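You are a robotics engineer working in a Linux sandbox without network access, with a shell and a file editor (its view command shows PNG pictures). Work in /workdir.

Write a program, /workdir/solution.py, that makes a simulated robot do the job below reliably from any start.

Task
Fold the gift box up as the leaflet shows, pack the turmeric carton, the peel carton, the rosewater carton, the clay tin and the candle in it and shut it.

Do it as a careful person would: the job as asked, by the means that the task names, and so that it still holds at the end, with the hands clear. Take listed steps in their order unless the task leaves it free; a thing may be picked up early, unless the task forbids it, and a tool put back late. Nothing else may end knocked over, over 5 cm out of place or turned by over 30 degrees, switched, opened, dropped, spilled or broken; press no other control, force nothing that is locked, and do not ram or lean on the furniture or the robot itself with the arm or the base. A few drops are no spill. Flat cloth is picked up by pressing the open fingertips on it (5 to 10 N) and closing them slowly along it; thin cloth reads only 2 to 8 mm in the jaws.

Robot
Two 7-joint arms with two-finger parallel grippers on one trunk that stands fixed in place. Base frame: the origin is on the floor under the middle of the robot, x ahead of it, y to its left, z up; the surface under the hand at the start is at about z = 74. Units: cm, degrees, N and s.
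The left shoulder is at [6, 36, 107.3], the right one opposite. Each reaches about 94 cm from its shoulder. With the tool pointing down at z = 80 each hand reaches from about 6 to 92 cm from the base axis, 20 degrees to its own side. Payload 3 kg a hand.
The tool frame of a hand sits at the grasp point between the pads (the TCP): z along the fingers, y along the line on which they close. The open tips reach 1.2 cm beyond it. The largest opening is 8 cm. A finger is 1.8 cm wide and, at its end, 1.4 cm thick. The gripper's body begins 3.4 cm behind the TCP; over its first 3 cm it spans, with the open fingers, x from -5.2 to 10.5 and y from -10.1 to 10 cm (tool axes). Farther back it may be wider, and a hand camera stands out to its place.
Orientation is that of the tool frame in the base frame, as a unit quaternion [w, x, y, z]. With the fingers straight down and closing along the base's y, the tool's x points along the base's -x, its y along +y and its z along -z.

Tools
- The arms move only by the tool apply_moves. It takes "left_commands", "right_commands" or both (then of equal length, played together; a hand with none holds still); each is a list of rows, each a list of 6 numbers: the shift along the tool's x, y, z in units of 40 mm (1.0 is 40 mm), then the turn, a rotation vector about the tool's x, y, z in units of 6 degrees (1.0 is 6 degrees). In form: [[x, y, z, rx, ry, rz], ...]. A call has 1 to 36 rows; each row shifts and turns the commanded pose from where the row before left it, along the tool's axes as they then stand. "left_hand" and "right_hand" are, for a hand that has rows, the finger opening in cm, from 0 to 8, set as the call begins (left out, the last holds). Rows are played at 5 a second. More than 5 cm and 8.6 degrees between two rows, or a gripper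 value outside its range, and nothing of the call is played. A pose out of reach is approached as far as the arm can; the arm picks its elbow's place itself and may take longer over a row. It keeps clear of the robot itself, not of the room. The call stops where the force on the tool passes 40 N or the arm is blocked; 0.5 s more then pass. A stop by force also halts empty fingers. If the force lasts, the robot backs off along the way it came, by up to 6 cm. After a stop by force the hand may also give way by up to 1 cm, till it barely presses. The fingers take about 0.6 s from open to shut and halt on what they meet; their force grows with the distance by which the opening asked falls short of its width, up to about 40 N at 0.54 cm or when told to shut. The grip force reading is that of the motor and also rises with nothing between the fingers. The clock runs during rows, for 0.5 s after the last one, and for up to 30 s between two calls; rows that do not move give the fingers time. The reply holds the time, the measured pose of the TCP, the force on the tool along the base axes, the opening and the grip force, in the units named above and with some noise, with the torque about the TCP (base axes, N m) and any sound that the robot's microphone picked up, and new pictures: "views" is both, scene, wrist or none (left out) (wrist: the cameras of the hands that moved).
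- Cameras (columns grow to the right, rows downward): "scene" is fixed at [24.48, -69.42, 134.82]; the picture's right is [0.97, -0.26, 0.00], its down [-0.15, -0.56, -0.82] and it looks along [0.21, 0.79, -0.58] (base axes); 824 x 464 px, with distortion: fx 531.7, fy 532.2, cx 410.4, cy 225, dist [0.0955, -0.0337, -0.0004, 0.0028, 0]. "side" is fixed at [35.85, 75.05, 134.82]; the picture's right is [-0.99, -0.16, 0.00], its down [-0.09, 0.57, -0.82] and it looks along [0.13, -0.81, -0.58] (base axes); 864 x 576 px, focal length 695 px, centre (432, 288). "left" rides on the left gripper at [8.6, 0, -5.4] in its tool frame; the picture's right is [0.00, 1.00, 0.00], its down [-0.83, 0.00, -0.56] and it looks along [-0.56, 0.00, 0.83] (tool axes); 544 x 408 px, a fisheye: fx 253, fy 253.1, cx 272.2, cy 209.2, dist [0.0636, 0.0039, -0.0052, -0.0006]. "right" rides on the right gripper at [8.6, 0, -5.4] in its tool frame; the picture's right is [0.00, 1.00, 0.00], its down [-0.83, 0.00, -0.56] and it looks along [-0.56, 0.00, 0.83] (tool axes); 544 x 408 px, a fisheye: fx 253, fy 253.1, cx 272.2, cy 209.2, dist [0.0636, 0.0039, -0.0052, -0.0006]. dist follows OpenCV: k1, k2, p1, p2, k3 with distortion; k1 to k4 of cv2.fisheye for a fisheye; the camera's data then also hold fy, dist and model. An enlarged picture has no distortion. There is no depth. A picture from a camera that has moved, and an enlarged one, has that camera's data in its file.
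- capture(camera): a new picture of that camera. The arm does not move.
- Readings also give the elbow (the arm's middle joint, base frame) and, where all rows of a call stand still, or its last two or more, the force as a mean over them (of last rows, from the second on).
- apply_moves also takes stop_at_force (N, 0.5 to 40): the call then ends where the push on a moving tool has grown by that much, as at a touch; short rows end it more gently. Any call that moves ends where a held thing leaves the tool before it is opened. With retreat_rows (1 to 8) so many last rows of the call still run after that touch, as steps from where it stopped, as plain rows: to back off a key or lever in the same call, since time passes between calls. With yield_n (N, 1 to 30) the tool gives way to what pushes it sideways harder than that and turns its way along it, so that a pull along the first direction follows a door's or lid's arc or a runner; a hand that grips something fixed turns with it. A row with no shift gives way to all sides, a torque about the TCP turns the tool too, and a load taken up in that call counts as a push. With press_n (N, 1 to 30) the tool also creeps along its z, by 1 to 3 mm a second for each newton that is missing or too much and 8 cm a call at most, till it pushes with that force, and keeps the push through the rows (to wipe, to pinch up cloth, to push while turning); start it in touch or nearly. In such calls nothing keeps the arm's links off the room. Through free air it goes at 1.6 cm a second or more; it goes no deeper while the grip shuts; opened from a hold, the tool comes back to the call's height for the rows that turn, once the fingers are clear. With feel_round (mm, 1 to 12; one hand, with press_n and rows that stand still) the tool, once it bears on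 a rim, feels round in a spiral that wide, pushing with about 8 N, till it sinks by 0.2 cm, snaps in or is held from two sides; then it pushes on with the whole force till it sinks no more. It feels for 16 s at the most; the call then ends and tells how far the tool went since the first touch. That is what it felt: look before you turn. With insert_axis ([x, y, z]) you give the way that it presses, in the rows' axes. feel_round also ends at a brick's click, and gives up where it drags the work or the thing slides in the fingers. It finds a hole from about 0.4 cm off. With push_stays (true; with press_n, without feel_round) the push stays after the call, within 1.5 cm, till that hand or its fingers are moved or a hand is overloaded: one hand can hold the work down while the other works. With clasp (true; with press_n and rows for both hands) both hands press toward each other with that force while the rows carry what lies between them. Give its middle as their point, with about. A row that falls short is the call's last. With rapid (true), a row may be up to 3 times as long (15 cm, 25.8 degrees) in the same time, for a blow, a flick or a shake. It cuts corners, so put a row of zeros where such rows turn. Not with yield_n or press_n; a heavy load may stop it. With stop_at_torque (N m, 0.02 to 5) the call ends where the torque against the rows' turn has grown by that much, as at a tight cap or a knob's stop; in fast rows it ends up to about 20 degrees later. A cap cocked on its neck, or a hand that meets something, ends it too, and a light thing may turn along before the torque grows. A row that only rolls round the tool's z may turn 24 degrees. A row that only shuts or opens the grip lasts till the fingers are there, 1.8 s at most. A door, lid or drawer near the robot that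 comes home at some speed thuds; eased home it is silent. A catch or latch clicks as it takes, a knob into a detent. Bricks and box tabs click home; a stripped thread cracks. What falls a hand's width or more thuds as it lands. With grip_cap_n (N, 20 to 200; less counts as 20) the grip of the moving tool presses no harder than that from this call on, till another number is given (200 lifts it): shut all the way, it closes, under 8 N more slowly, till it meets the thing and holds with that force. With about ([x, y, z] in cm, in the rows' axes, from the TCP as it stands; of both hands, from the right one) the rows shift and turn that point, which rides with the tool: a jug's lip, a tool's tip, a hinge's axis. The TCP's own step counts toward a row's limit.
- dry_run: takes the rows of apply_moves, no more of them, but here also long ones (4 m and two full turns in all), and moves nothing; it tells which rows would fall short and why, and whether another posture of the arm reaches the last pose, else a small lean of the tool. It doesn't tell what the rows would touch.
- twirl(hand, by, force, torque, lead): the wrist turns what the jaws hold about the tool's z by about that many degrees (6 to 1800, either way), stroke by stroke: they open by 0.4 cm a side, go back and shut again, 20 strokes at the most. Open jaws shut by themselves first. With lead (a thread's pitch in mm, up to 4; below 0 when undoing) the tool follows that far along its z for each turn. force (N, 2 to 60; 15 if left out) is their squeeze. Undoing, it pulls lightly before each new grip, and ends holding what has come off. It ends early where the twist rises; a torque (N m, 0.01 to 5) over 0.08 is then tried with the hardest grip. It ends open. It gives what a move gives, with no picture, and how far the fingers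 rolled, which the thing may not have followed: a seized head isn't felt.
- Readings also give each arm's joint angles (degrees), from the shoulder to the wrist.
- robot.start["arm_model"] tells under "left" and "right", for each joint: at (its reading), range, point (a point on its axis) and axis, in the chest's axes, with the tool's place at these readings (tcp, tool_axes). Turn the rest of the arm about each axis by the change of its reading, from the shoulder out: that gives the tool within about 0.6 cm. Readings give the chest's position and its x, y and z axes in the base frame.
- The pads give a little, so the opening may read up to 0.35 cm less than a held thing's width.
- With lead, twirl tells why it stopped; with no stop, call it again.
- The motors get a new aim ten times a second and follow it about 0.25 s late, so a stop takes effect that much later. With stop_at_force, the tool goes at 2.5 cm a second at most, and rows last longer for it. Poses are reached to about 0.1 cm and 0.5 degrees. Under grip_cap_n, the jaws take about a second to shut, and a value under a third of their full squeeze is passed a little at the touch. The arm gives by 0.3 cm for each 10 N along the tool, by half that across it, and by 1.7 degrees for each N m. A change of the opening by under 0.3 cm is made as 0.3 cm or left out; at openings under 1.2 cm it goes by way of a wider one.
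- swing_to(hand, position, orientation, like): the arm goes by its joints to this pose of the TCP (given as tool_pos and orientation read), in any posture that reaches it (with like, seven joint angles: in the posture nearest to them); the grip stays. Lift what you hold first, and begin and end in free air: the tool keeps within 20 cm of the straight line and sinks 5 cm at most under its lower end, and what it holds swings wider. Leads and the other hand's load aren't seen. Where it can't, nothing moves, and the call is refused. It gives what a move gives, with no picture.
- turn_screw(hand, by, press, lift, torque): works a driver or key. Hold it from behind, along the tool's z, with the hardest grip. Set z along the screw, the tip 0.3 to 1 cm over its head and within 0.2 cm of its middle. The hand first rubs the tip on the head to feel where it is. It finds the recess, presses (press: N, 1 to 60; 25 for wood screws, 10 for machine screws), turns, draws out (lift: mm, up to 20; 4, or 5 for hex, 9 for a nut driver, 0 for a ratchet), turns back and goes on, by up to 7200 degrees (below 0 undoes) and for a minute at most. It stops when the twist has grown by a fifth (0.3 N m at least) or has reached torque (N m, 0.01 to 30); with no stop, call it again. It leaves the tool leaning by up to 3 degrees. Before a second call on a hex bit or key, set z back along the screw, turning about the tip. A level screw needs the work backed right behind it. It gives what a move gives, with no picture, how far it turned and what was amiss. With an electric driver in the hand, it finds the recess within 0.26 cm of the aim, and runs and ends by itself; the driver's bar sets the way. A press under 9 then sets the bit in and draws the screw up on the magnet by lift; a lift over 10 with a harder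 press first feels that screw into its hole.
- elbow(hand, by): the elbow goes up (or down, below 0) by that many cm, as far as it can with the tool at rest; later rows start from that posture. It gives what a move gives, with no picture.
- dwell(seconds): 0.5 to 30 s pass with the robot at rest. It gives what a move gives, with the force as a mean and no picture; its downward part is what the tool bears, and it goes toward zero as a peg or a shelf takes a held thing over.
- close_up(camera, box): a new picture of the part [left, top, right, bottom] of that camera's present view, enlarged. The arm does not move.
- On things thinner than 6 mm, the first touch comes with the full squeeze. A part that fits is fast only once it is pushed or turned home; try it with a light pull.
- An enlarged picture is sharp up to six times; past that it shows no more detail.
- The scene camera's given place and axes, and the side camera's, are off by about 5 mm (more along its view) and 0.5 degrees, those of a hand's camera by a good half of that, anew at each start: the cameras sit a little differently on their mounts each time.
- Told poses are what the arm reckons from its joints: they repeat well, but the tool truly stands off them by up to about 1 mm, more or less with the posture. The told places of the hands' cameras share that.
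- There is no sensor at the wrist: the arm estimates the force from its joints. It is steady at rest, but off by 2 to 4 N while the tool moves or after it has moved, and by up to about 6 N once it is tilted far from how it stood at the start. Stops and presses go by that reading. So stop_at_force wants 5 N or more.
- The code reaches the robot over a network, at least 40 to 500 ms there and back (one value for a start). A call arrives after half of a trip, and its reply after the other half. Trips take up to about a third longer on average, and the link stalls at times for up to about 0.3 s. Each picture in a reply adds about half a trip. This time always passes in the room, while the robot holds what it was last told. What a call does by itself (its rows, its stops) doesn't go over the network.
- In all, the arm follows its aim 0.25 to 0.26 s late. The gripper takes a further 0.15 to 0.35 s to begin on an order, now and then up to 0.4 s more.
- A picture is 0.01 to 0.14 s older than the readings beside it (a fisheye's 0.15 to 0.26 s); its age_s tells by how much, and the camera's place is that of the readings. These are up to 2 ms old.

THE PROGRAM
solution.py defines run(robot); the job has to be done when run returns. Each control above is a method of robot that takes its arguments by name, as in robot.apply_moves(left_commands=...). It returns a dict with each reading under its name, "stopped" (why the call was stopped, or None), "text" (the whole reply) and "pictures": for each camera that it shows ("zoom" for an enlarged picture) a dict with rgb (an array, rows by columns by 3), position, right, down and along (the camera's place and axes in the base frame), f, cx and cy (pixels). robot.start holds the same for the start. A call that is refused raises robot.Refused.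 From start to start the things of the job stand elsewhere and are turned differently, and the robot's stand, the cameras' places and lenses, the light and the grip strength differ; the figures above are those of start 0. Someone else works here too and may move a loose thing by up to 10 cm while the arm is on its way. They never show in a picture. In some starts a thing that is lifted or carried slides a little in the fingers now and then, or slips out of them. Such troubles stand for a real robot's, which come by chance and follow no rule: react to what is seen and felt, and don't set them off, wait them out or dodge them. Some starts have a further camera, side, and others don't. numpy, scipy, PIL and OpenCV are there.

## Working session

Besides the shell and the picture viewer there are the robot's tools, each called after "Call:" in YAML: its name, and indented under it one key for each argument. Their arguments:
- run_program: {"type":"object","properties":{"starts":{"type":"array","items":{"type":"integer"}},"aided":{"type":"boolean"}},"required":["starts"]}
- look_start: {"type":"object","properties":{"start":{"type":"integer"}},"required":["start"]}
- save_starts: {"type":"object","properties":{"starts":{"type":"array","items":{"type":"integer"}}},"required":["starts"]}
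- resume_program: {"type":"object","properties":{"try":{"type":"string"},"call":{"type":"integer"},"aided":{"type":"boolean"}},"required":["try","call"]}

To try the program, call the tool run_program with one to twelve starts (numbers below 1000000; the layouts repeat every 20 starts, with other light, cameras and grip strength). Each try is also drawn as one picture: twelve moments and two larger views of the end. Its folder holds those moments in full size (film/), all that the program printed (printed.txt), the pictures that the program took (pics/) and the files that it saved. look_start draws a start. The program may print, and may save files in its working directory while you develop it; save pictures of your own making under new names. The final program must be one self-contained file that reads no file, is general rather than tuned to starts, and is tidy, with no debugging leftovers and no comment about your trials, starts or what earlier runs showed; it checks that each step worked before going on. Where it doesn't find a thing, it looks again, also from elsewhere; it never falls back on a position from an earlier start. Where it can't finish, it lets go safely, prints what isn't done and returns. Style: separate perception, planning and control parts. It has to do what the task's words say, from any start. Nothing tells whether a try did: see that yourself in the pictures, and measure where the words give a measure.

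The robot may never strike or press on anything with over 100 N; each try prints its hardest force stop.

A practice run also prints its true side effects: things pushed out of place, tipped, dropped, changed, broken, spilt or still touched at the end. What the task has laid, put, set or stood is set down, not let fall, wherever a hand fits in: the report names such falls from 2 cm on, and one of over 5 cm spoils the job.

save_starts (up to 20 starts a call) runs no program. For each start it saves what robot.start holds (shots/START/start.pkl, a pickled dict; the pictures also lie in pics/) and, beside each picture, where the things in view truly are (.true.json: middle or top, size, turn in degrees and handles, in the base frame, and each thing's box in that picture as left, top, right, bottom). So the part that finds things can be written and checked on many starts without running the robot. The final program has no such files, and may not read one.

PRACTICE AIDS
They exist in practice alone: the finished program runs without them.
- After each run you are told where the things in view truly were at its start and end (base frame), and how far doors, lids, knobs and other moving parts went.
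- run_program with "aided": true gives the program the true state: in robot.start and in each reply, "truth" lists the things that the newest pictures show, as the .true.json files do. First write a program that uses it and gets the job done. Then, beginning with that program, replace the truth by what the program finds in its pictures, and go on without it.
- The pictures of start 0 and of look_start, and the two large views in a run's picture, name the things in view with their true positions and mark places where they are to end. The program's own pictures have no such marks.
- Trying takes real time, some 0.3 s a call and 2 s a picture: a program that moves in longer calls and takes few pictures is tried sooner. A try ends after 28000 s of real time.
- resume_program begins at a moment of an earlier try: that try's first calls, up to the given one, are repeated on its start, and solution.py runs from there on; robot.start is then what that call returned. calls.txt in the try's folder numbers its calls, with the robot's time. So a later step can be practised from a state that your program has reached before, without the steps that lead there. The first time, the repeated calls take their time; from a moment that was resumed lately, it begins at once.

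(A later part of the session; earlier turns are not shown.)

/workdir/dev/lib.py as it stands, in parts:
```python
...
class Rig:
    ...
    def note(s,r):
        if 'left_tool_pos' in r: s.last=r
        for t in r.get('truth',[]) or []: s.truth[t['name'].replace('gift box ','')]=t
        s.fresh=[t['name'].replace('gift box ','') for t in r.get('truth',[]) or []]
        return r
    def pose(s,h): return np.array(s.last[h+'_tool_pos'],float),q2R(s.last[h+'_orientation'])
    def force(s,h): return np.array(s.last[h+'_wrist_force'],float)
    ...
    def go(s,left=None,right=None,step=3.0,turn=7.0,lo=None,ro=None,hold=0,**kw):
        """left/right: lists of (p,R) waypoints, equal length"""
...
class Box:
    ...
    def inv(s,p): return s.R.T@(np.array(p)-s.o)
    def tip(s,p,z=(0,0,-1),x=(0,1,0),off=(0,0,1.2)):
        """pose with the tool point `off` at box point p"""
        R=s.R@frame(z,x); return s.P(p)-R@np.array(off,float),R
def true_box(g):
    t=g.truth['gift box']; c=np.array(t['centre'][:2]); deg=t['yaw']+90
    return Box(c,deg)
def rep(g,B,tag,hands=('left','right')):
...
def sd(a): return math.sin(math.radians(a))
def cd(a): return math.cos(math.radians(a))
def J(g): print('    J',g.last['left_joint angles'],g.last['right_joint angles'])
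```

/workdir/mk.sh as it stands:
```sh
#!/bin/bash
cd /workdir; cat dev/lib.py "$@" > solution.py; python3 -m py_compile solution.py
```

Call:
run_program:
  starts: [3]
  aided: true

```text
start 3: the program ran to its end; ended at 42 s after 11 calls; force stops 0; side effects: none; picture: runs/010_start3/film.png
truly, at the start (base frame, cm): gift box middle [45.1, -0.8, 74.1], turned -96.0 degrees; turmeric carton middle [51.7, 15.2, 74.9], turned -16.0 degrees; gift box inside top [45.3, -0.8, 74.3], turned -96.0 degrees; peel carton middle [40.9, 24.1, 74.9], turned 159.0 degrees; rosewater carton middle [50.3, 22.2, 74.9], turned 11.0 degrees; clay tin middle [43.6, -24.2, 74.8], turned 99.0 degrees; candle middle [56.2, -21.9, 74.8], turned -135.0 degrees; gift box left side middle [46.2, 9.8, 74.1], turned to -0.0 degrees (shut 90.0, open 0.0); gift box left front ear middle [36.3, 10.7, 74.1], turned to -0.0 degrees (shut 90.0, open 0.0); gift box left back ear middle [55.9, 8.8, 74.1], turned to 0.0 degrees (shut 90.0, open 0.0); gift box right back ear middle [53.8, -12.2, 74.1], turned to 0.0 degrees (shut 90.0, open 0.0); gift box right side middle [44.1, -11.3, 74.1], turned to -0.0 degrees (shut 90.0, open 0.0); gift box right lid wing middle [63.5, -12.2, 74.1], turned to 0.0 degrees (shut 90.0, open 0.0); gift box right front ear middle [34.2, -10.3, 74.1], turned to -0.0 degrees (shut 90.0, open 0.0); gift box left lid wing middle [65.4, 6.8, 74.1], turned to 0.0 degrees (shut 90.0, open 0.0); gift box front wall middle [35.4, 0.2, 74.1], turned to -0.0 degrees (shut 90.0, open 0.0)
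truly, at the end (base frame, cm): gift box middle [45.2, -0.4, 74.2], turned -96.0 degrees; turmeric carton middle [51.7, 15.2, 74.9], turned -16.0 degrees; gift box inside top [45.4, -0.5, 74.3], turned -96.0 degrees; peel carton middle [40.9, 24.1, 74.9], turned 159.0 degrees; rosewater carton middle [50.3, 22.2, 74.9], turned 11.0 degrees; clay tin middle [43.6, -24.2, 74.8], turned 99.0 degrees; candle middle [56.2, -21.9, 74.8], turned -135.0 degrees; gift box right side middle [44.1, -11.0, 74.2], turned to 0.0 degrees (shut 90.0, open 0.0); gift box right back ear middle [53.8, -11.9, 74.2], turned to 0.0 degrees (shut 90.0, open 0.0); gift box right front ear middle [34.2, -9.9, 74.2], turned to 0.0 degrees (shut 90.0, open 0.0); gift box front wall middle [35.4, 0.6, 74.2], turned to 0.0 degrees (shut 90.0, open 0.0); gift box back wall middle [55.0, -1.5, 74.2], turned to 0.0 degrees (shut 90.0, open 0.0); gift box wall top middle [32.7, 0.8, 74.2], turned to 0.0 degrees (shut 90.0, open 0.0); gift box inner wall middle [30.0, 1.1, 74.2], turned to 0.0 degrees (shut 90.0, open 0.0); gift box right lid wing middle [63.6, -11.9, 74.2], turned to 0.0 degrees (shut 90.0, open 0.0); gift box left side middle [46.3, 10.1, 74.2], turned to 0.0 degrees (shut 90.0, open 0.0)
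truly, parts that move: gift box left side turns from 90 (shut) to 0 (open) degrees: -0 at the start, -0 to -0 on the way, 0 at the end; gift box left front ear turns from 90 (shut) to 0 (open) degrees: -0 at the start, -0 to -0 on the way, -0 at the end; gift box left back ear turns from 90 (shut) to 0 (open) degrees: 0 at the start, 0 to 0 on the way, 0 at the end; gift box right back ear turns from 90 (shut) to 0 (open) degrees: 0 at the start, 0 to 0 on the way, 0 at the end; gift box right side turns from 90 (shut) to 0 (open) degrees: -0 at the start, -0 to -0 on the way, 0 at the end; gift box right lid wing turns from 90 (shut) to 0 (open) degrees: 0 at the start, 0 to 0 on the way, 0 at the end; gift box right front ear turns from 90 (shut) to 0 (open) degrees: -0 at the start, -0 to -0 on the way, 0 at the end; gift box left lid wing turns from 90 (shut) to 0 (open) degrees: 0 at the start, 0 to 0 on the way, 0 at the end
[2 6s] press: R tip[ 0.07 -9.19  0.21] err[0.06 0.04 0.91] F[-4.81 -3.02 23.7 ] o7.99 ||  | box [0.1  0.01 0.1 ] yaw0 tilt0 
[3 7s] pinch: R tip[ 0.1  -9.12  0.21] err[0.1  0.01 0.89] F[-1.91 -5.73 23.8 ] o7.53 ||  | box [0.08 0.21 0.1 ] yaw0 tilt0 
1.6
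[4 9s] phi 3 rho -1 wg 7.64 gf 0.1 tq [ 0.19  0.29 -0.07]: R tip[ 0.11 -9.07  0.21] err[0.1  0.02 0.74] F[-1.33 -5.57 19.7 ] o7.45 ||  | box [0.08 0.21 0.1 ] yaw0 tilt0 
[5 10s] phi 6 rho 0 wg 7.63 gf 0.2 tq [0.58 0.24 0.08]: R tip[ 0.1  -9.07  0.22] err[0.1  0.   0.64] F[-0.54 -5.39 18.3 ] o7.43 ||  | box [0.08 0.21 0.1 ] yaw0 tilt0 
[6 12s] phi 9 rho 2 wg 7.60 gf 0.1 tq [1.05 0.18 0.12]: R tip[ 0.12 -9.06  0.35] err[0.12 0.01 0.63] F[-0.73 -7.42 17.5 ] o7.43 ||  | box [0.08 0.21 0.1 ] yaw0 tilt0 
[7 13s] phi 12 rho 4 wg 7.57 gf 0.0 tq [ 0.52  0.39 -0.02]: R tip[ 0.15 -8.99  0.48] err[0.15 0.07 0.62] F[ 0.32 -3.08 16.4 ] o7.45 ||  | box [0.17 0.32 0.1 ] yaw0 tilt0 
    J [7.3, -9.6, 2.1, 149.4, 0.6, 40.1, 3.0] [28.5, 26.3, 4.2, 140.2, -14.2, 15.3, 51.9]
[9 16s] off: R tip[  0.05 -10.32   7.35] err[0.04 0.02 0.02] F[ 1.51 -0.04 -0.9 ] o7.95 ||  | box [0.06 0.41 0.2 ] yaw0 tilt0 
[9 22s] 5s: ||  | box [0.06 0.41 0.2 ] yaw0 tilt0 
[9 42s] 25s: ||  | box [0.06 0.41 0.2 ] yaw0 tilt0
```

```bash
cd /workdir; cat > dev/e7.py <<'E'
def run(robot):
    g=Rig(robot); B=true_box(g)
    zl=(0,-sd(12),-cd(12))
    H=lambda z,v=4.5:B.tip((0,v,z),zl,(0,1,0))
    w=4
    T=lambda v,h,tl=5:B.tip((0,v,h),(0,sd(tl),-cd(tl)),(-1,0,0),(0,-w/2,1.2))
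    g.go(left=[H(16,10),H(6),H(1.2)],right=[T(-20,20),T(-18,12),T(-14,3)],lo=0,ro=w); J(g)
    g.go(left=[H(-0.5)],step=.3,hold=2); rep(g,B,'press'); J(g)
    g.go(right=[T(-13.6,0.5),T(-13.6,0.12)],hold=2,step=1.5); rep(g,B,'down',['right'])
    pen=0.5
    g.go(right=[T(-13.0+pen,0.12)],step=.25); rep(g,B,'push',['right'])
    r=4.85-pen
    for a in(5,10,15,20,25,30,35,40,45,50,55,60,70,80,90):
        g.go(right=[T(-8.15-r*cd(a),0.12+4.6*sd(a),5+min(a,40)*.4)],step=.25); rep(g,B,f'a {a}')
        if a>10 and g.truth['right side']['now']<2: break
    J(g)
    g.go(right=[T(-15,4.0,20)],step=.5); rep(g,B,'off')
    g.note(robot.dwell(seconds=5)); rep(g,B,'5s',[])
    g.note(robot.dwell(seconds=20)); rep(g,B,'25s',[])
E
./mk.sh dev/e7.py
```

```text
(no output)
```

Call:
run_program:
  starts: [3]
  aided: true

```text
start 3: the program ran to its end; ended at 43 s after 10 calls; force stops 0; side effects: kit box is still touched; picture: runs/011_start3/film.png
truly, at the start (base frame, cm): gift box middle [45.1, -0.8, 74.1], turned -96.0 degrees; turmeric carton middle [51.7, 15.2, 74.9], turned -16.0 degrees; gift box inside top [45.3, -0.8, 74.3], turned -96.0 degrees; peel carton middle [40.9, 24.1, 74.9], turned 159.0 degrees; rosewater carton middle [50.3, 22.2, 74.9], turned 11.0 degrees; clay tin middle [43.6, -24.2, 74.8], turned 99.0 degrees; candle middle [56.2, -21.9, 74.8], turned -135.0 degrees; gift box left side middle [46.2, 9.8, 74.1], turned to -0.0 degrees (shut 90.0, open 0.0); gift box left front ear middle [36.3, 10.7, 74.1], turned to -0.0 degrees (shut 90.0, open 0.0); gift box left back ear middle [55.9, 8.8, 74.1], turned to 0.0 degrees (shut 90.0, open 0.0); gift box right back ear middle [53.8, -12.2, 74.1], turned to 0.0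 degrees (shut 90.0, open 0.0); gift box right side middle [44.1, -11.3, 74.1], turned to -0.0 degrees (shut 90.0, open 0.0); gift box right lid wing middle [63.5, -12.2, 74.1], turned to 0.0 degrees (shut 90.0, open 0.0); gift box right front ear middle [34.2, -10.3, 74.1], turned to -0.0 degrees (shut 90.0, open 0.0); gift box left lid wing middle [65.4, 6.8, 74.1], turned to 0.0 degrees (shut 90.0, open 0.0); gift box front wall middle [35.4, 0.2, 74.1], turned to -0.0 degrees (shut 90.0, open 0.0)
truly, at the end (base frame, cm): gift box middle [45.3, -0.7, 74.1], turned -96.0 degrees; turmeric carton middle [51.7, 15.2, 74.9], turned -16.0 degrees; gift box inside top [45.5, -0.8, 74.3], turned -96.0 degrees; peel carton middle [40.9, 24.1, 74.9], turned 159.0 degrees; rosewater carton middle [50.3, 22.2, 74.9], turned 11.0 degrees; clay tin middle [43.6, -24.2, 74.8], turned 99.0 degrees; candle middle [56.2, -21.9, 74.8], turned -135.0 degrees; gift box left side middle [46.4, 9.8, 74.2], turned to 0.0 degrees (shut 90.0, open 0.0); gift box right side middle [44.2, -11.3, 74.2], turned to 0.3 degrees (shut 90.0, open 0.0); gift box back wall middle [55.1, -1.7, 74.1], turned to 0.0 degrees (shut 90.0, open 0.0); gift box front wall middle [35.5, 0.3, 74.2], turned to 0.0 degrees (shut 90.0, open 0.0); gift box left back ear middle [56.1, 8.7, 74.2], turned to 0.0 degrees (shut 90.0, open 0.0); gift box right front ear middle [34.3, -10.2, 74.2], turned to 0.0 degrees (shut 90.0, open 0.0); gift box left front ear middle [36.4, 10.8, 74.2], turned to 0.0 degrees (shut 90.0, open 0.0); gift box right back ear middle [53.9, -12.2, 74.2], turned to 0.0 degrees (shut 90.0, open 0.0); gift box wall top middle [32.8, 0.5, 74.2], turned to -0.0 degrees (shut 90.0, open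 0.0)
truly, parts that move: gift box left side turns from 90 (shut) to 0 (open) degrees: -0 at the start, -0 to -0 on the way, 0 at the end; gift box left front ear turns from 90 (shut) to 0 (open) degrees: -0 at the start, -0 to -0 on the way, 0 at the end; gift box left back ear turns from 90 (shut) to 0 (open) degrees: 0 at the start, 0 to 0 on the way, 0 at the end; gift box right back ear turns from 90 (shut) to 0 (open) degrees: 0 at the start, 0 to 0 on the way, 0 at the end; gift box right side turns from 90 (shut) to 0 (open) degrees: -0 at the start, -0 to 3.1 on the way, 0.3 at the end; gift box right lid wing turns from 90 (shut) to 0 (open) degrees: 0 at the start, 0 to 0 on the way, 0 at the end; gift box right front ear turns from 90 (shut) to 0 (open) degrees: -0 at the start, -0 to -0 on the way, 0 at the end; gift box left lid wing turns from 90 (shut) to 0 (open) degrees: 0 at the start, 0 to 0 on the way, 0 at the end
    J [27.4, 29.0, 12.0, 135.8, 25.3, 10.3, -83.2] [19.4, 20.0, 10.7, 148.2, 2.7, 9.2, 32.6]
[2 7s] press: L tip[-0.01  4.48  0.48] err[-0.01 -0.03  0.98] F[-8.39  2.34 22.7 ] o0.0 R tip[ -0.04 -11.99   3.15] err[-0.05  0.02 -0.02] F[0.85 0.49 2.  ] o4.0 ||  | box [0.09 0.11 0.1 ] yaw0 tilt0 
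    J [27.4, 30.5, 12.0, 135.3, 25.1, 9.3, -83.1] [19.3, 19.9, 10.8, 148.3, 2.7, 9.1, 32.4]
[3 9s] down: R tip[ -0.   -11.53   0.35] err[-0.    0.08  0.06] F[ 1.22 -0.17  1.5 ] o4.0 ||  | box [0.1  0.01 0.1 ] yaw0 tilt0 
[4 11s] push: R tip[  0.   -10.84   0.33] err[ 0.   -0.33  0.04] F[  1.3  -10.42   5.9 ] o4.12 ||  | box [0.1  0.01 0.1 ] yaw0 tilt0 
[5 12s] a 5: L tip[0.07 4.54 0.47] err[0.06 0.03 0.97] F[-7.33  2.75 22.2 ] o0.0 R tip[  0.05 -10.76   0.66] err[ 0.05 -0.26 -0.11] F[ 2.19 -9.32  0.7 ] o4.12 || rs=3 | box [0.09 0.11 0.1 ] yaw0 tilt0 
[6 13s] a 10: L tip[0.07 4.55 0.47] err[0.06 0.04 0.97] F[-7.58  4.23 23.  ] o0.0 R tip[ -0.04 -10.42   1.22] err[-0.05  0.04 -0.01] F[ 0.87 -0.61  1.5 ] o4.0 ||  | box [0.09 0.11 0.1 ] yaw0 tilt0 
[7 14s] a 15: L tip[0.08 4.55 0.46] err[0.07 0.04 0.96] F[-7.38  4.25 22.7 ] o0.0 R tip[  0.   -10.35   1.67] err[ 0.01  0.04 -0.02] F[3.99 0.32 1.2 ] o4.0 ||  | box [0.09 0.11 0.1 ] yaw0 tilt0 
    J [27.4, 30.5, 12.0, 135.2, 25.1, 9.3, -83.1] [8.4, 25.2, 21.3, 147.5, 5.6, 2.8, 27.9]
[8 16s] off: L tip[0.09 4.54 0.47] err[0.08 0.04 0.97] F[-6.72  4.62 22.4 ] o0.0 R tip[ -0.03 -13.18   4.7 ] err[-0.03 -0.06  0.02] F[ 1.37 -0.56 -0.3 ] o4.0 ||  | box [0.09 0.11 0.1 ] yaw0 tilt0 
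[8 22s] 5s: ||  | box [0.19 0.12 0.1 ] yaw0 tilt0 
[8 43s] 25s: ||  | box [0.19 0.12 0.1 ] yaw0 tilt0
```

```bash
cd /workdir; d=$(ls -d runs/* | tail -1); cat $d/printed.txt | head -n 12
```

```text
    J [27.4, 29.0, 12.0, 135.8, 25.3, 10.3, -83.2] [19.4, 20.0, 10.7, 148.2, 2.7, 9.2, 32.6]
[2 7s] press: L tip[-0.01  4.48  0.48] err[-0.01 -0.03  0.98] F[-8.39  2.34 22.7 ] o0.0 R tip[ -0.04 -11.99   3.15] err[-0.05  0.02 -0.02] F[0.85 0.49 2.  ] o4.0 ||  | box [0.09 0.11 0.1 ] yaw0 tilt0 
    J [27.4, 30.5, 12.0, 135.3, 25.1, 9.3, -83.1] [19.3, 19.9, 10.8, 148.3, 2.7, 9.1, 32.4]
[3 9s] down: R tip[ -0.   -11.53   0.35] err[-0.    0.08  0.06] F[ 1.22 -0.17  1.5 ] o4.0 ||  | box [0.1  0.01 0.1 ] yaw0 tilt0 
[4 11s] push: R tip[  0.   -10.84   0.33] err[ 0.   -0.33  0.04] F[  1.3  -10.42   5.9 ] o4.12 ||  | box [0.1  0.01 0.1 ] yaw0 tilt0 
[5 12s] a 5: L tip[0.07 4.54 0.47] err[0.06 0.03 0.97] F[-7.33  2.75 22.2 ] o0.0 R tip[  0.05 -10.76   0.66] err[ 0.05 -0.26 -0.11] F[ 2.19 -9.32  0.7 ] o4.12 || rs=3 | box [0.09 0.11 0.1 ] yaw0 tilt0 
[6 13s] a 10: L tip[0.07 4.55 0.47] err[0.06 0.04 0.97] F[-7.58  4.23 23.  ] o0.0 R tip[ -0.04 -10.42   1.22] err[-0.05  0.04 -0.01] F[ 0.87 -0.61  1.5 ] o4.0 ||  | box [0.09 0.11 0.1 ] yaw0 tilt0 
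[7 14s] a 15: L tip[0.08 4.55 0.46] err[0.07 0.04 0.96] F[-7.38  4.25 22.7 ] o0.0 R tip[  0.   -10.35   1.67] err[ 0.01  0.04 -0.02] F[3.99 0.32 1.2 ] o4.0 ||  | box [0.09 0.11 0.1 ] yaw0 tilt0 
    J [27.4, 30.5, 12.0, 135.2, 25.1, 9.3, -83.1] [8.4, 25.2, 21.3, 147.5, 5.6, 2.8, 27.9]
[8 16s] off: L tip[0.09 4.54 0.47] err[0.08 0.04 0.97] F[-6.72  4.62 22.4 ] o0.0 R tip[ -0.03 -13.18   4.7 ] err[-0.03 -0.06  0.02] F[ 1.37 -0.56 -0.3 ] o4.0 ||  | box [0.09 0.11 0.1 ] yaw0 tilt0 
[8 22s] 5s: ||  | box [0.19 0.12 0.1 ] yaw0 tilt0 
[8 43s] 25s: ||  | box [0.19 0.12 0.1 ] yaw0 tilt0 
```

```bash
cd /workdir; cat > dev/e8.py <<'E'
def run(robot):
    g=Rig(robot); B=true_box(g)
    zl=(0,-sd(14),-cd(14))
    H=lambda z,v=5.8:B.tip((0,v,z),zl,(0,1,0))
    w=8
    T=lambda v,h,tl=2.4:B.tip((0,v,h),(0,sd(tl),-cd(tl)),(-1,0,0),(0,-w/2,1.2))
    g.go(left=[H(16,10),H(6),H(1.2)],right=[T(-20,20),T(-18,12),T(-14,3)],lo=0,ro=w)
    g.go(left=[H(-0.6)],step=.3,hold=2); rep(g,B,'press',['left'])
    def st():
        p,R=g.pose('right'); q=B.inv(p+R@np.array([0,-w/2,1.2])); t=g.truth['right side']; b=g.truth['gift box']
        return f"pad v{q[1]:.2f} z{q[2]:.2f} F{(B.R.T@g.force('right'))[1:]} rs{t['now']} cz{t['centre'][2]-74:.1f} tilt{b['tilt']} bv{B.inv(b['centre'])[1]:.1f}"
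    def trial(pen,ramp,hs,step):
        print('== pen',pen,'ramp',ramp,step)
        e=-13.0+B.inv(g.truth['gift box']['centre'])[1]
        g.go(right=[T(e-.5,2),T(e-.5,0.5),T(e-.5,-0.03)],hold=1,step=1.5)
        g.go(right=[T(e+pen,-0.03)],step=.25); print(st())
        for h in hs:
            g.go(right=[T(e+pen+ramp*min(h,1)+h*h/14,h)],step=step); print(' h',h,st())
            if h>0.5 and g.truth['right side']['centre'][2]<74.25: break
        ok=g.truth['right side']['now']>10
        g.go(right=[T(e-1.5,h+.2)],step=1); print(' off',st())
        return ok
    for a in((.15,.4,[.2,.3,.45,.6,.9,1.2,1.6,2.0],.1),(.3,.3,[.2,.3,.45,.6,.9,1.2,1.6,2.0],.1),(.3,.3,[1.0,1.6,2.0],1),(.6,.1,[.2,.3,.45,.6,.9,1.2,1.6,2.0],.1)):
        if trial(*a): break
E
./mk.sh dev/e8.py
```

```text
(no output)
```

Call:
run_program:
  starts: [3]
  aided: true

```text
start 3: the program ran to its end; ended at 22 s after 13 calls; force stops 0; side effects: kit box is still touched; picture: runs/012_start3/film.png
truly, at the start (base frame, cm): gift box middle [45.1, -0.8, 74.1], turned -96.0 degrees; turmeric carton middle [51.7, 15.2, 74.9], turned -16.0 degrees; gift box inside top [45.3, -0.8, 74.3], turned -96.0 degrees; peel carton middle [40.9, 24.1, 74.9], turned 159.0 degrees; rosewater carton middle [50.3, 22.2, 74.9], turned 11.0 degrees; clay tin middle [43.6, -24.2, 74.8], turned 99.0 degrees; candle middle [56.2, -21.9, 74.8], turned -135.0 degrees; gift box left side middle [46.2, 9.8, 74.1], turned to -0.0 degrees (shut 90.0, open 0.0); gift box left front ear middle [36.3, 10.7, 74.1], turned to -0.0 degrees (shut 90.0, open 0.0); gift box left back ear middle [55.9, 8.8, 74.1], turned to 0.0 degrees (shut 90.0, open 0.0); gift box right back ear middle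 [53.8, -12.2, 74.1], turned to 0.0 degrees (shut 90.0, open 0.0); gift box right side middle [44.1, -11.3, 74.1], turned to -0.0 degrees (shut 90.0, open 0.0); gift box right lid wing middle [63.5, -12.2, 74.1], turned to 0.0 degrees (shut 90.0, open 0.0); gift box right front ear middle [34.2, -10.3, 74.1], turned to -0.0 degrees (shut 90.0, open 0.0); gift box left lid wing middle [65.4, 6.8, 74.1], turned to 0.0 degrees (shut 90.0, open 0.0); gift box front wall middle [35.4, 0.2, 74.1], turned to -0.0 degrees (shut 90.0, open 0.0)
truly, at the end (base frame, cm): gift box middle [45.2, -0.7, 74.1], turned -96.0 degrees; turmeric carton middle [51.7, 15.2, 74.9], turned -16.0 degrees; gift box inside top [45.4, -0.7, 74.3], turned -96.0 degrees; peel carton middle [40.9, 24.1, 74.9], turned 159.0 degrees; rosewater carton middle [50.3, 22.2, 74.9], turned 11.0 degrees; clay tin middle [43.6, -24.2, 74.8], turned 99.0 degrees; candle middle [56.2, -21.9, 74.8], turned -135.0 degrees; gift box right side middle [44.1, -11.2, 74.3], turned to 4.2 degrees (shut 90.0, open 0.0); gift box left side middle [46.3, 9.8, 74.2], turned to 1.0 degrees (shut 90.0, open 0.0); gift box right front ear middle [34.2, -10.2, 74.3], turned to 0.0 degrees (shut 90.0, open 0.0); gift box right back ear middle [53.9, -12.2, 74.3], turned to 0.0 degrees (shut 90.0, open 0.0); gift box left back ear middle [56.0, 8.8, 74.2], turned to 0.0 degrees (shut 90.0, open 0.0); gift box left front ear middle [36.4, 10.8, 74.2], turned to 0.0 degrees (shut 90.0, open 0.0); gift box back wall middle [55.0, -1.7, 74.1], turned to 0.0 degrees (shut 90.0, open 0.0); gift box front wall middle [35.5, 0.3, 74.2], turned to 0.0 degrees (shut 90.0, open 0.0); gift box wall top middle [32.7, 0.6, 74.2], turned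 to -0.0 degrees (shut 90.0, open 0.0)
truly, parts that move: gift box left side turns from 90 (shut) to 0 (open) degrees: -0 at the start, -0 to 1 on the way, 1 at the end; gift box left front ear turns from 90 (shut) to 0 (open) degrees: -0 at the start, -0 to -0 on the way, 0 at the end; gift box left back ear turns from 90 (shut) to 0 (open) degrees: 0 at the start, 0 to 0 on the way, 0 at the end; gift box right back ear turns from 90 (shut) to 0 (open) degrees: 0 at the start, 0 to 0 on the way, 0 at the end; gift box right side turns from 90 (shut) to 0 (open) degrees: -0 at the start, -0 to 21 on the way, 4.2 at the end; gift box right lid wing turns from 90 (shut) to 0 (open) degrees: 0 at the start, 0 to 0 on the way, 0 at the end; gift box right front ear turns from 90 (shut) to 0 (open) degrees: -0 at the start, -0 to -0 on the way, 0 at the end; gift box left lid wing turns from 90 (shut) to 0 (open) degrees: 0 at the start, 0 to 0 on the way, 0 at the end
[2 7s] press: L tip[0.02 5.84 0.49] err[0.02 0.04 1.1 ] F[-8.33  2.74 27.1 ] o0.0 ||  | box [0.1  0.01 0.1 ] yaw0 tilt0 
== pen 0.15 ramp 0.4 0.1
pad v-12.91 z0.07 F[-1.75  4.4 ] rs0.0 cz0.2 tilt0 bv0.0
 h 0.2 pad v-12.89 z0.11 F[-3.96  0.7 ] rs0.4 cz0.2 tilt0 bv0.0
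 h 0.3 pad v-12.91 z0.27 F[-5.86 -0.6 ] rs2.3 cz0.2 tilt0 bv0.0
 h 0.45 pad v-12.87 z0.39 F[-7.55 -2.5 ] rs3.6 cz0.3 tilt0 bv0.0
 h 0.6 pad v-12.86 z0.51 F[-7.55  0.5 ] rs4.9 cz0.4 tilt0 bv0.0
 h 0.9 pad v-12.80 z0.76 F[-9.52  0.7 ] rs8.0 cz0.5 tilt0 bv0.1
 h 1.2 pad v-12.76 z1.02 F[-10.99   1.9 ] rs11.1 cz0.6 tilt0 bv0.1
 h 1.6 pad v-12.70 z1.40 F[-9.74 -0.1 ] rs13.8 cz0.9 tilt0 bv0.1
 h 2.0 pad v-12.50 z1.83 F[-8.41 -1.3 ] rs21.0 cz1.0 tilt0 bv0.1
 off pad v-14.52 z2.16 F[-0.58  1.7 ] rs4.2 cz0.3 tilt0 bv0.1
```

```bash
cd /workdir; cat > dev/e9.py <<'E'
def run(robot):
    g=Rig(robot); B=Box((45.15,-0.75),-6)
    w=8
    T=lambda v,h,tl=2.4:B.tip((0,v,h),(0,sd(tl),-cd(tl)),(-1,0,0),(0,-w/2,1.2))
    def st():
        p,R=g.pose('right'); q=B.inv(p+R@np.array([0,0,1.2])); t=g.truth['right side']; b=g.truth['gift box']
        return f"tip v{q[1]:.2f} z{q[2]:.2f} err{B.R.T@(p-g.cmd['right'][0])} F{(B.R.T@g.force('right'))[1:]} rs{t['now']} tilt{b['tilt']} bv{B.inv(b['centre'])[1]:.1f}"
    for a,tl in((26,5),(32,9),(38,12),(45,15)):
        g.go(right=[T(-8.15-4.55*cd(a)+.1,4.75*sd(a),tl)],step=.15,turn=1); print(a,st())
    g.go(right=[T(-14,3.3,10)],step=.3); print('off',st())
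    g.note(robot.dwell(seconds=5)); print('5s',st())
    X=lambda v,h,tl=0:B.tip((0,v,h),(0,sd(tl),-cd(tl)),(0,-1,0),(-.9,0,1.2))
    g.go(right=[T(-14,8,0),T(-20,8,0),X(-16,8),X(-14,0.8,10)],ro=0); print('x',st())
    for a in(45,60,75,90,105,120,135,150):
        # tip edge under the panel's outer face at 3.4 cm from the crease
        def P(a):
            r=3.6; return X(-8.15-r*cd(a)-.15*sd(a),.15+r*sd(a)-.15*cd(a),10)
        a0=g.truth['right side']['now']
        path=[X(-8.15-4.85*cd(a0)-.3,4.85*sd(a0)-1,10)]+[X(-8.15-4.85*cd(b)+.1,4.85*sd(b)-1,10) for b in np.arange(a0,min(a,75),5)]+[P(b) for b in np.arange(max(a0,80),a+1,5)]
        if a<80: path+=[X(-8.15-4.85*cd(a)+.1,4.85*sd(a)-1,10)]
        g.go(right=path,step=.5); print(a,st())
        g.go(right=path[::-1][:9]+[X(-14,3,10)],step=.8); print('   off',st())
    g.note(robot.dwell(seconds=5)); print('5s',st())
    g.note(robot.dwell(seconds=30)); print('35s',st())
    g.note(robot.dwell(seconds=30)); print('65s',st())
E
./mk.sh dev/e9.py
```

```text
(no output)
```

Call:
resume_program:
  try: "012_start3"
  call: 12
  aided: true

```text
start 3: the program ran to its end; ended at 169 s after 26 calls; force stops 0; side effects: kit box is still touched; picture: runs/013_start3/film.png
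truly, at the start (base frame, cm): gift box middle [45.1, -0.8, 74.1], turned -96.0 degrees; turmeric carton middle [51.7, 15.2, 74.9], turned -16.0 degrees; gift box inside top [45.3, -0.8, 74.3], turned -96.0 degrees; peel carton middle [40.9, 24.1, 74.9], turned 159.0 degrees; rosewater carton middle [50.3, 22.2, 74.9], turned 11.0 degrees; clay tin middle [43.6, -24.2, 74.8], turned 99.0 degrees; candle middle [56.2, -21.9, 74.8], turned -135.0 degrees; gift box left side middle [46.2, 9.8, 74.1], turned to -0.0 degrees (shut 90.0, open 0.0); gift box left front ear middle [36.3, 10.7, 74.1], turned to -0.0 degrees (shut 90.0, open 0.0); gift box left back ear middle [55.9, 8.8, 74.1], turned to 0.0 degrees (shut 90.0, open 0.0); gift box right back ear middle [53.8, -12.2, 74.1], turned to 0.0 degrees (shut 90.0, open 0.0); gift box right side middle [44.1, -11.3, 74.1], turned to -0.0 degrees (shut 90.0, open 0.0); gift box right lid wing middle [63.5, -12.2, 74.1], turned to 0.0 degrees (shut 90.0, open 0.0); gift box right front ear middle [34.2, -10.3, 74.1], turned to -0.0 degrees (shut 90.0, open 0.0); gift box left lid wing middle [65.4, 6.8, 74.1], turned to 0.0 degrees (shut 90.0, open 0.0); gift box front wall middle [35.4, 0.2, 74.1], turned to -0.0 degrees (shut 90.0, open 0.0)
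truly, at the end (base frame, cm): gift box middle [45.4, -0.9, 74.1], turned -96.0 degrees; turmeric carton middle [51.7, 15.2, 74.9], turned -16.0 degrees; gift box inside top [45.6, -0.9, 74.3], turned -96.0 degrees; peel carton middle [40.9, 24.1, 74.9], turned 159.0 degrees; rosewater carton middle [50.3, 22.2, 74.9], turned 11.0 degrees; clay tin middle [43.6, -24.2, 74.8], turned 99.0 degrees; candle middle [56.2, -21.9, 74.8], turned -135.0 degrees; gift box left side middle [46.6, 9.7, 74.2], turned to 0.9 degrees (shut 90.0, open 0.0); gift box right side middle [44.4, -9.4, 76.5], turned to 78.1 degrees (shut 90.0, open 0.0); gift box left back ear middle [56.3, 8.5, 74.2], turned to 0.0 degrees (shut 90.0, open 0.0); gift box left front ear middle [36.6, 10.7, 74.2], turned to 0.0 degrees (shut 90.0, open 0.0); gift box right back ear middle [54.1, -10.9, 76.4], turned to -7.4 degrees (shut 90.0, open 0.0); gift box right front ear middle [34.5, -8.7, 76.4], turned to -7.4 degrees (shut 90.0, open 0.0); gift box back wall middle [55.2, -1.9, 74.1], turned to 0.0 degrees (shut 90.0, open 0.0); gift box front wall middle [35.6, 0.2, 74.2], turned to 0.0 degrees (shut 90.0, open 0.0); gift box wall top middle [32.9, 0.5, 74.2], turned to -0.0 degrees (shut 90.0, open 0.0)
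truly, parts that move: gift box left side turns from 90 (shut) to 0 (open) degrees: -0 at the start, -0 to 1 on the way, 0.9 at the end; gift box left front ear turns from 90 (shut) to 0 (open) degrees: -0 at the start, -0 to -0 on the way, 0 at the end; gift box left back ear turns from 90 (shut) to 0 (open) degrees: 0 at the start, 0 to 0 on the way, 0 at the end; gift box right back ear turns from 90 (shut) to 0 (open) degrees: 0 at the start, -17.6 to 0 on the way, -7.4 at the end; gift box right side turns from 90 (shut) to 0 (open) degrees: -0 at the start, -0 to 143.5 on the way, 78.1 at the end; gift box right lid wing turns from 90 (shut) to 0 (open) degrees: 0 at the start, 0 to 0 on the way, 0 at the end; gift box right front ear turns from 90 (shut) to 0 (open) degrees: -0 at the start, -17.6 to -0 on the way, -7.4 at the end; gift box left lid wing turns from 90 (shut) to 0 (open) degrees: 0 at the start, 0 to 0 on the way, 0 at the end
26 tip v-8.34 z2.53 err[-0.01 -0.18  0.1 ] F[-14.2   3. ] rs26.2 tilt0 bv0.2
32 tip v-8.05 z3.38 err[-0.01 -0.08  0.24] F[-13.31   4.4 ] rs33.7 tilt0 bv0.2
38 tip v-7.71 z4.10 err[0.01 0.03 0.35] F[-12.15   4.6 ] rs40.9 tilt0 bv0.2
45 tip v-7.39 z4.69 err[0.01 0.02 0.3 ] F[-8.08  6.  ] rs47.2 tilt0 bv0.2
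off tip v-9.77 z4.18 err[0.02 0.28 0.18] F[1.62 1.8 ] rs20.0 tilt0 bv0.2
5s tip v-9.77 z4.18 err[0.02 0.28 0.18] F[1.63 1.8 ] rs20.0 tilt0 bv0.1
x tip v-14.52 z0.82 err[0.02 0.37 0.17] F[0.67 1.8 ] rs20.0 tilt0 bv0.1
45 tip v-12.24 z2.45 err[0.04 0.12 0.18] F[-4.29  3.4 ] rs45.9 tilt0 bv0.1
   off tip v-14.55 z3.02 err[0.05 0.33 0.17] F[ 0.03 -1.  ] rs21.9 tilt0 bv0.1
60 tip v-11.22 z3.22 err[0.09 0.14 0.17] F[-7.12  2.8 ] rs61.8 tilt0 bv0.1
   off tip v-14.57 z2.99 err[0.01 0.3  0.14] F[-0.55  0.2 ] rs29.4 tilt0 bv0.1
75 tip v-9.99 z3.64 err[0.05 0.2  0.11] F[-4.57 -1.1 ] rs77.6 tilt0 bv0.1
   off tip v-14.59 z3.01 err[0.05 0.29 0.16] F[1.72 2.2 ] rs38.2 tilt0 bv0.1
90 tip v-8.95 z3.77 err[0.06 0.23 0.17] F[-6.46  2.5 ] rs93.4 tilt0 bv0.1
   off tip v-14.59 z3.01 err[0.03 0.29 0.16] F[0.71 0.7 ] rs45.9 tilt0 bv0.1
105 tip v-7.97 z3.74 err[-0.    0.27  0.23] F[-4.53  2.2 ] rs107.9 tilt0 bv-0.0
   off tip v-14.59 z3.04 err[0.02 0.29 0.19] F[-1.02  1.5 ] rs54.2 tilt0 bv-0.0
120 tip v-7.17 z3.44 err[0.06 0.19 0.25] F[-1.94  2.9 ] rs120.9 tilt0 bv-0.0
   off tip v-14.63 z3.00 err[0.08 0.25 0.15] F[-1.32  3.5 ] rs61.9 tilt0 bv-0.0
135 tip v-6.37 z2.87 err[0.06 0.22 0.22] F[-6.44  4.1 ] rs135.5 tilt0 bv-0.0
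   off tip v-14.59 z2.97 err[0.06 0.29 0.12] F[0.17 2.3 ] rs71.2 tilt0 bv-0.0
150 tip v-6.01 z2.46 err[ 0.05 -0.03  0.53] F[-9.74 10.4 ] rs143.5 tilt0 bv-0.0
   off tip v-14.57 z3.03 err[0.05 0.31 0.18] F[0.61 0.6 ] rs78.1 tilt0 bv-0.0
5s tip v-14.58 z3.03 err[0.06 0.3  0.18] F[0.09 0.6 ] rs78.1 tilt0 bv-0.0
35s tip v-14.59 z3.03 err[0.06 0.29 0.18] F[0.01 0.8 ] rs78.1 tilt0 bv-0.0
65s tip v-14.59 z3.03 err[0.06 0.29 0.18] F[0.2 0.7] rs78.1 tilt0 bv-0.1
```

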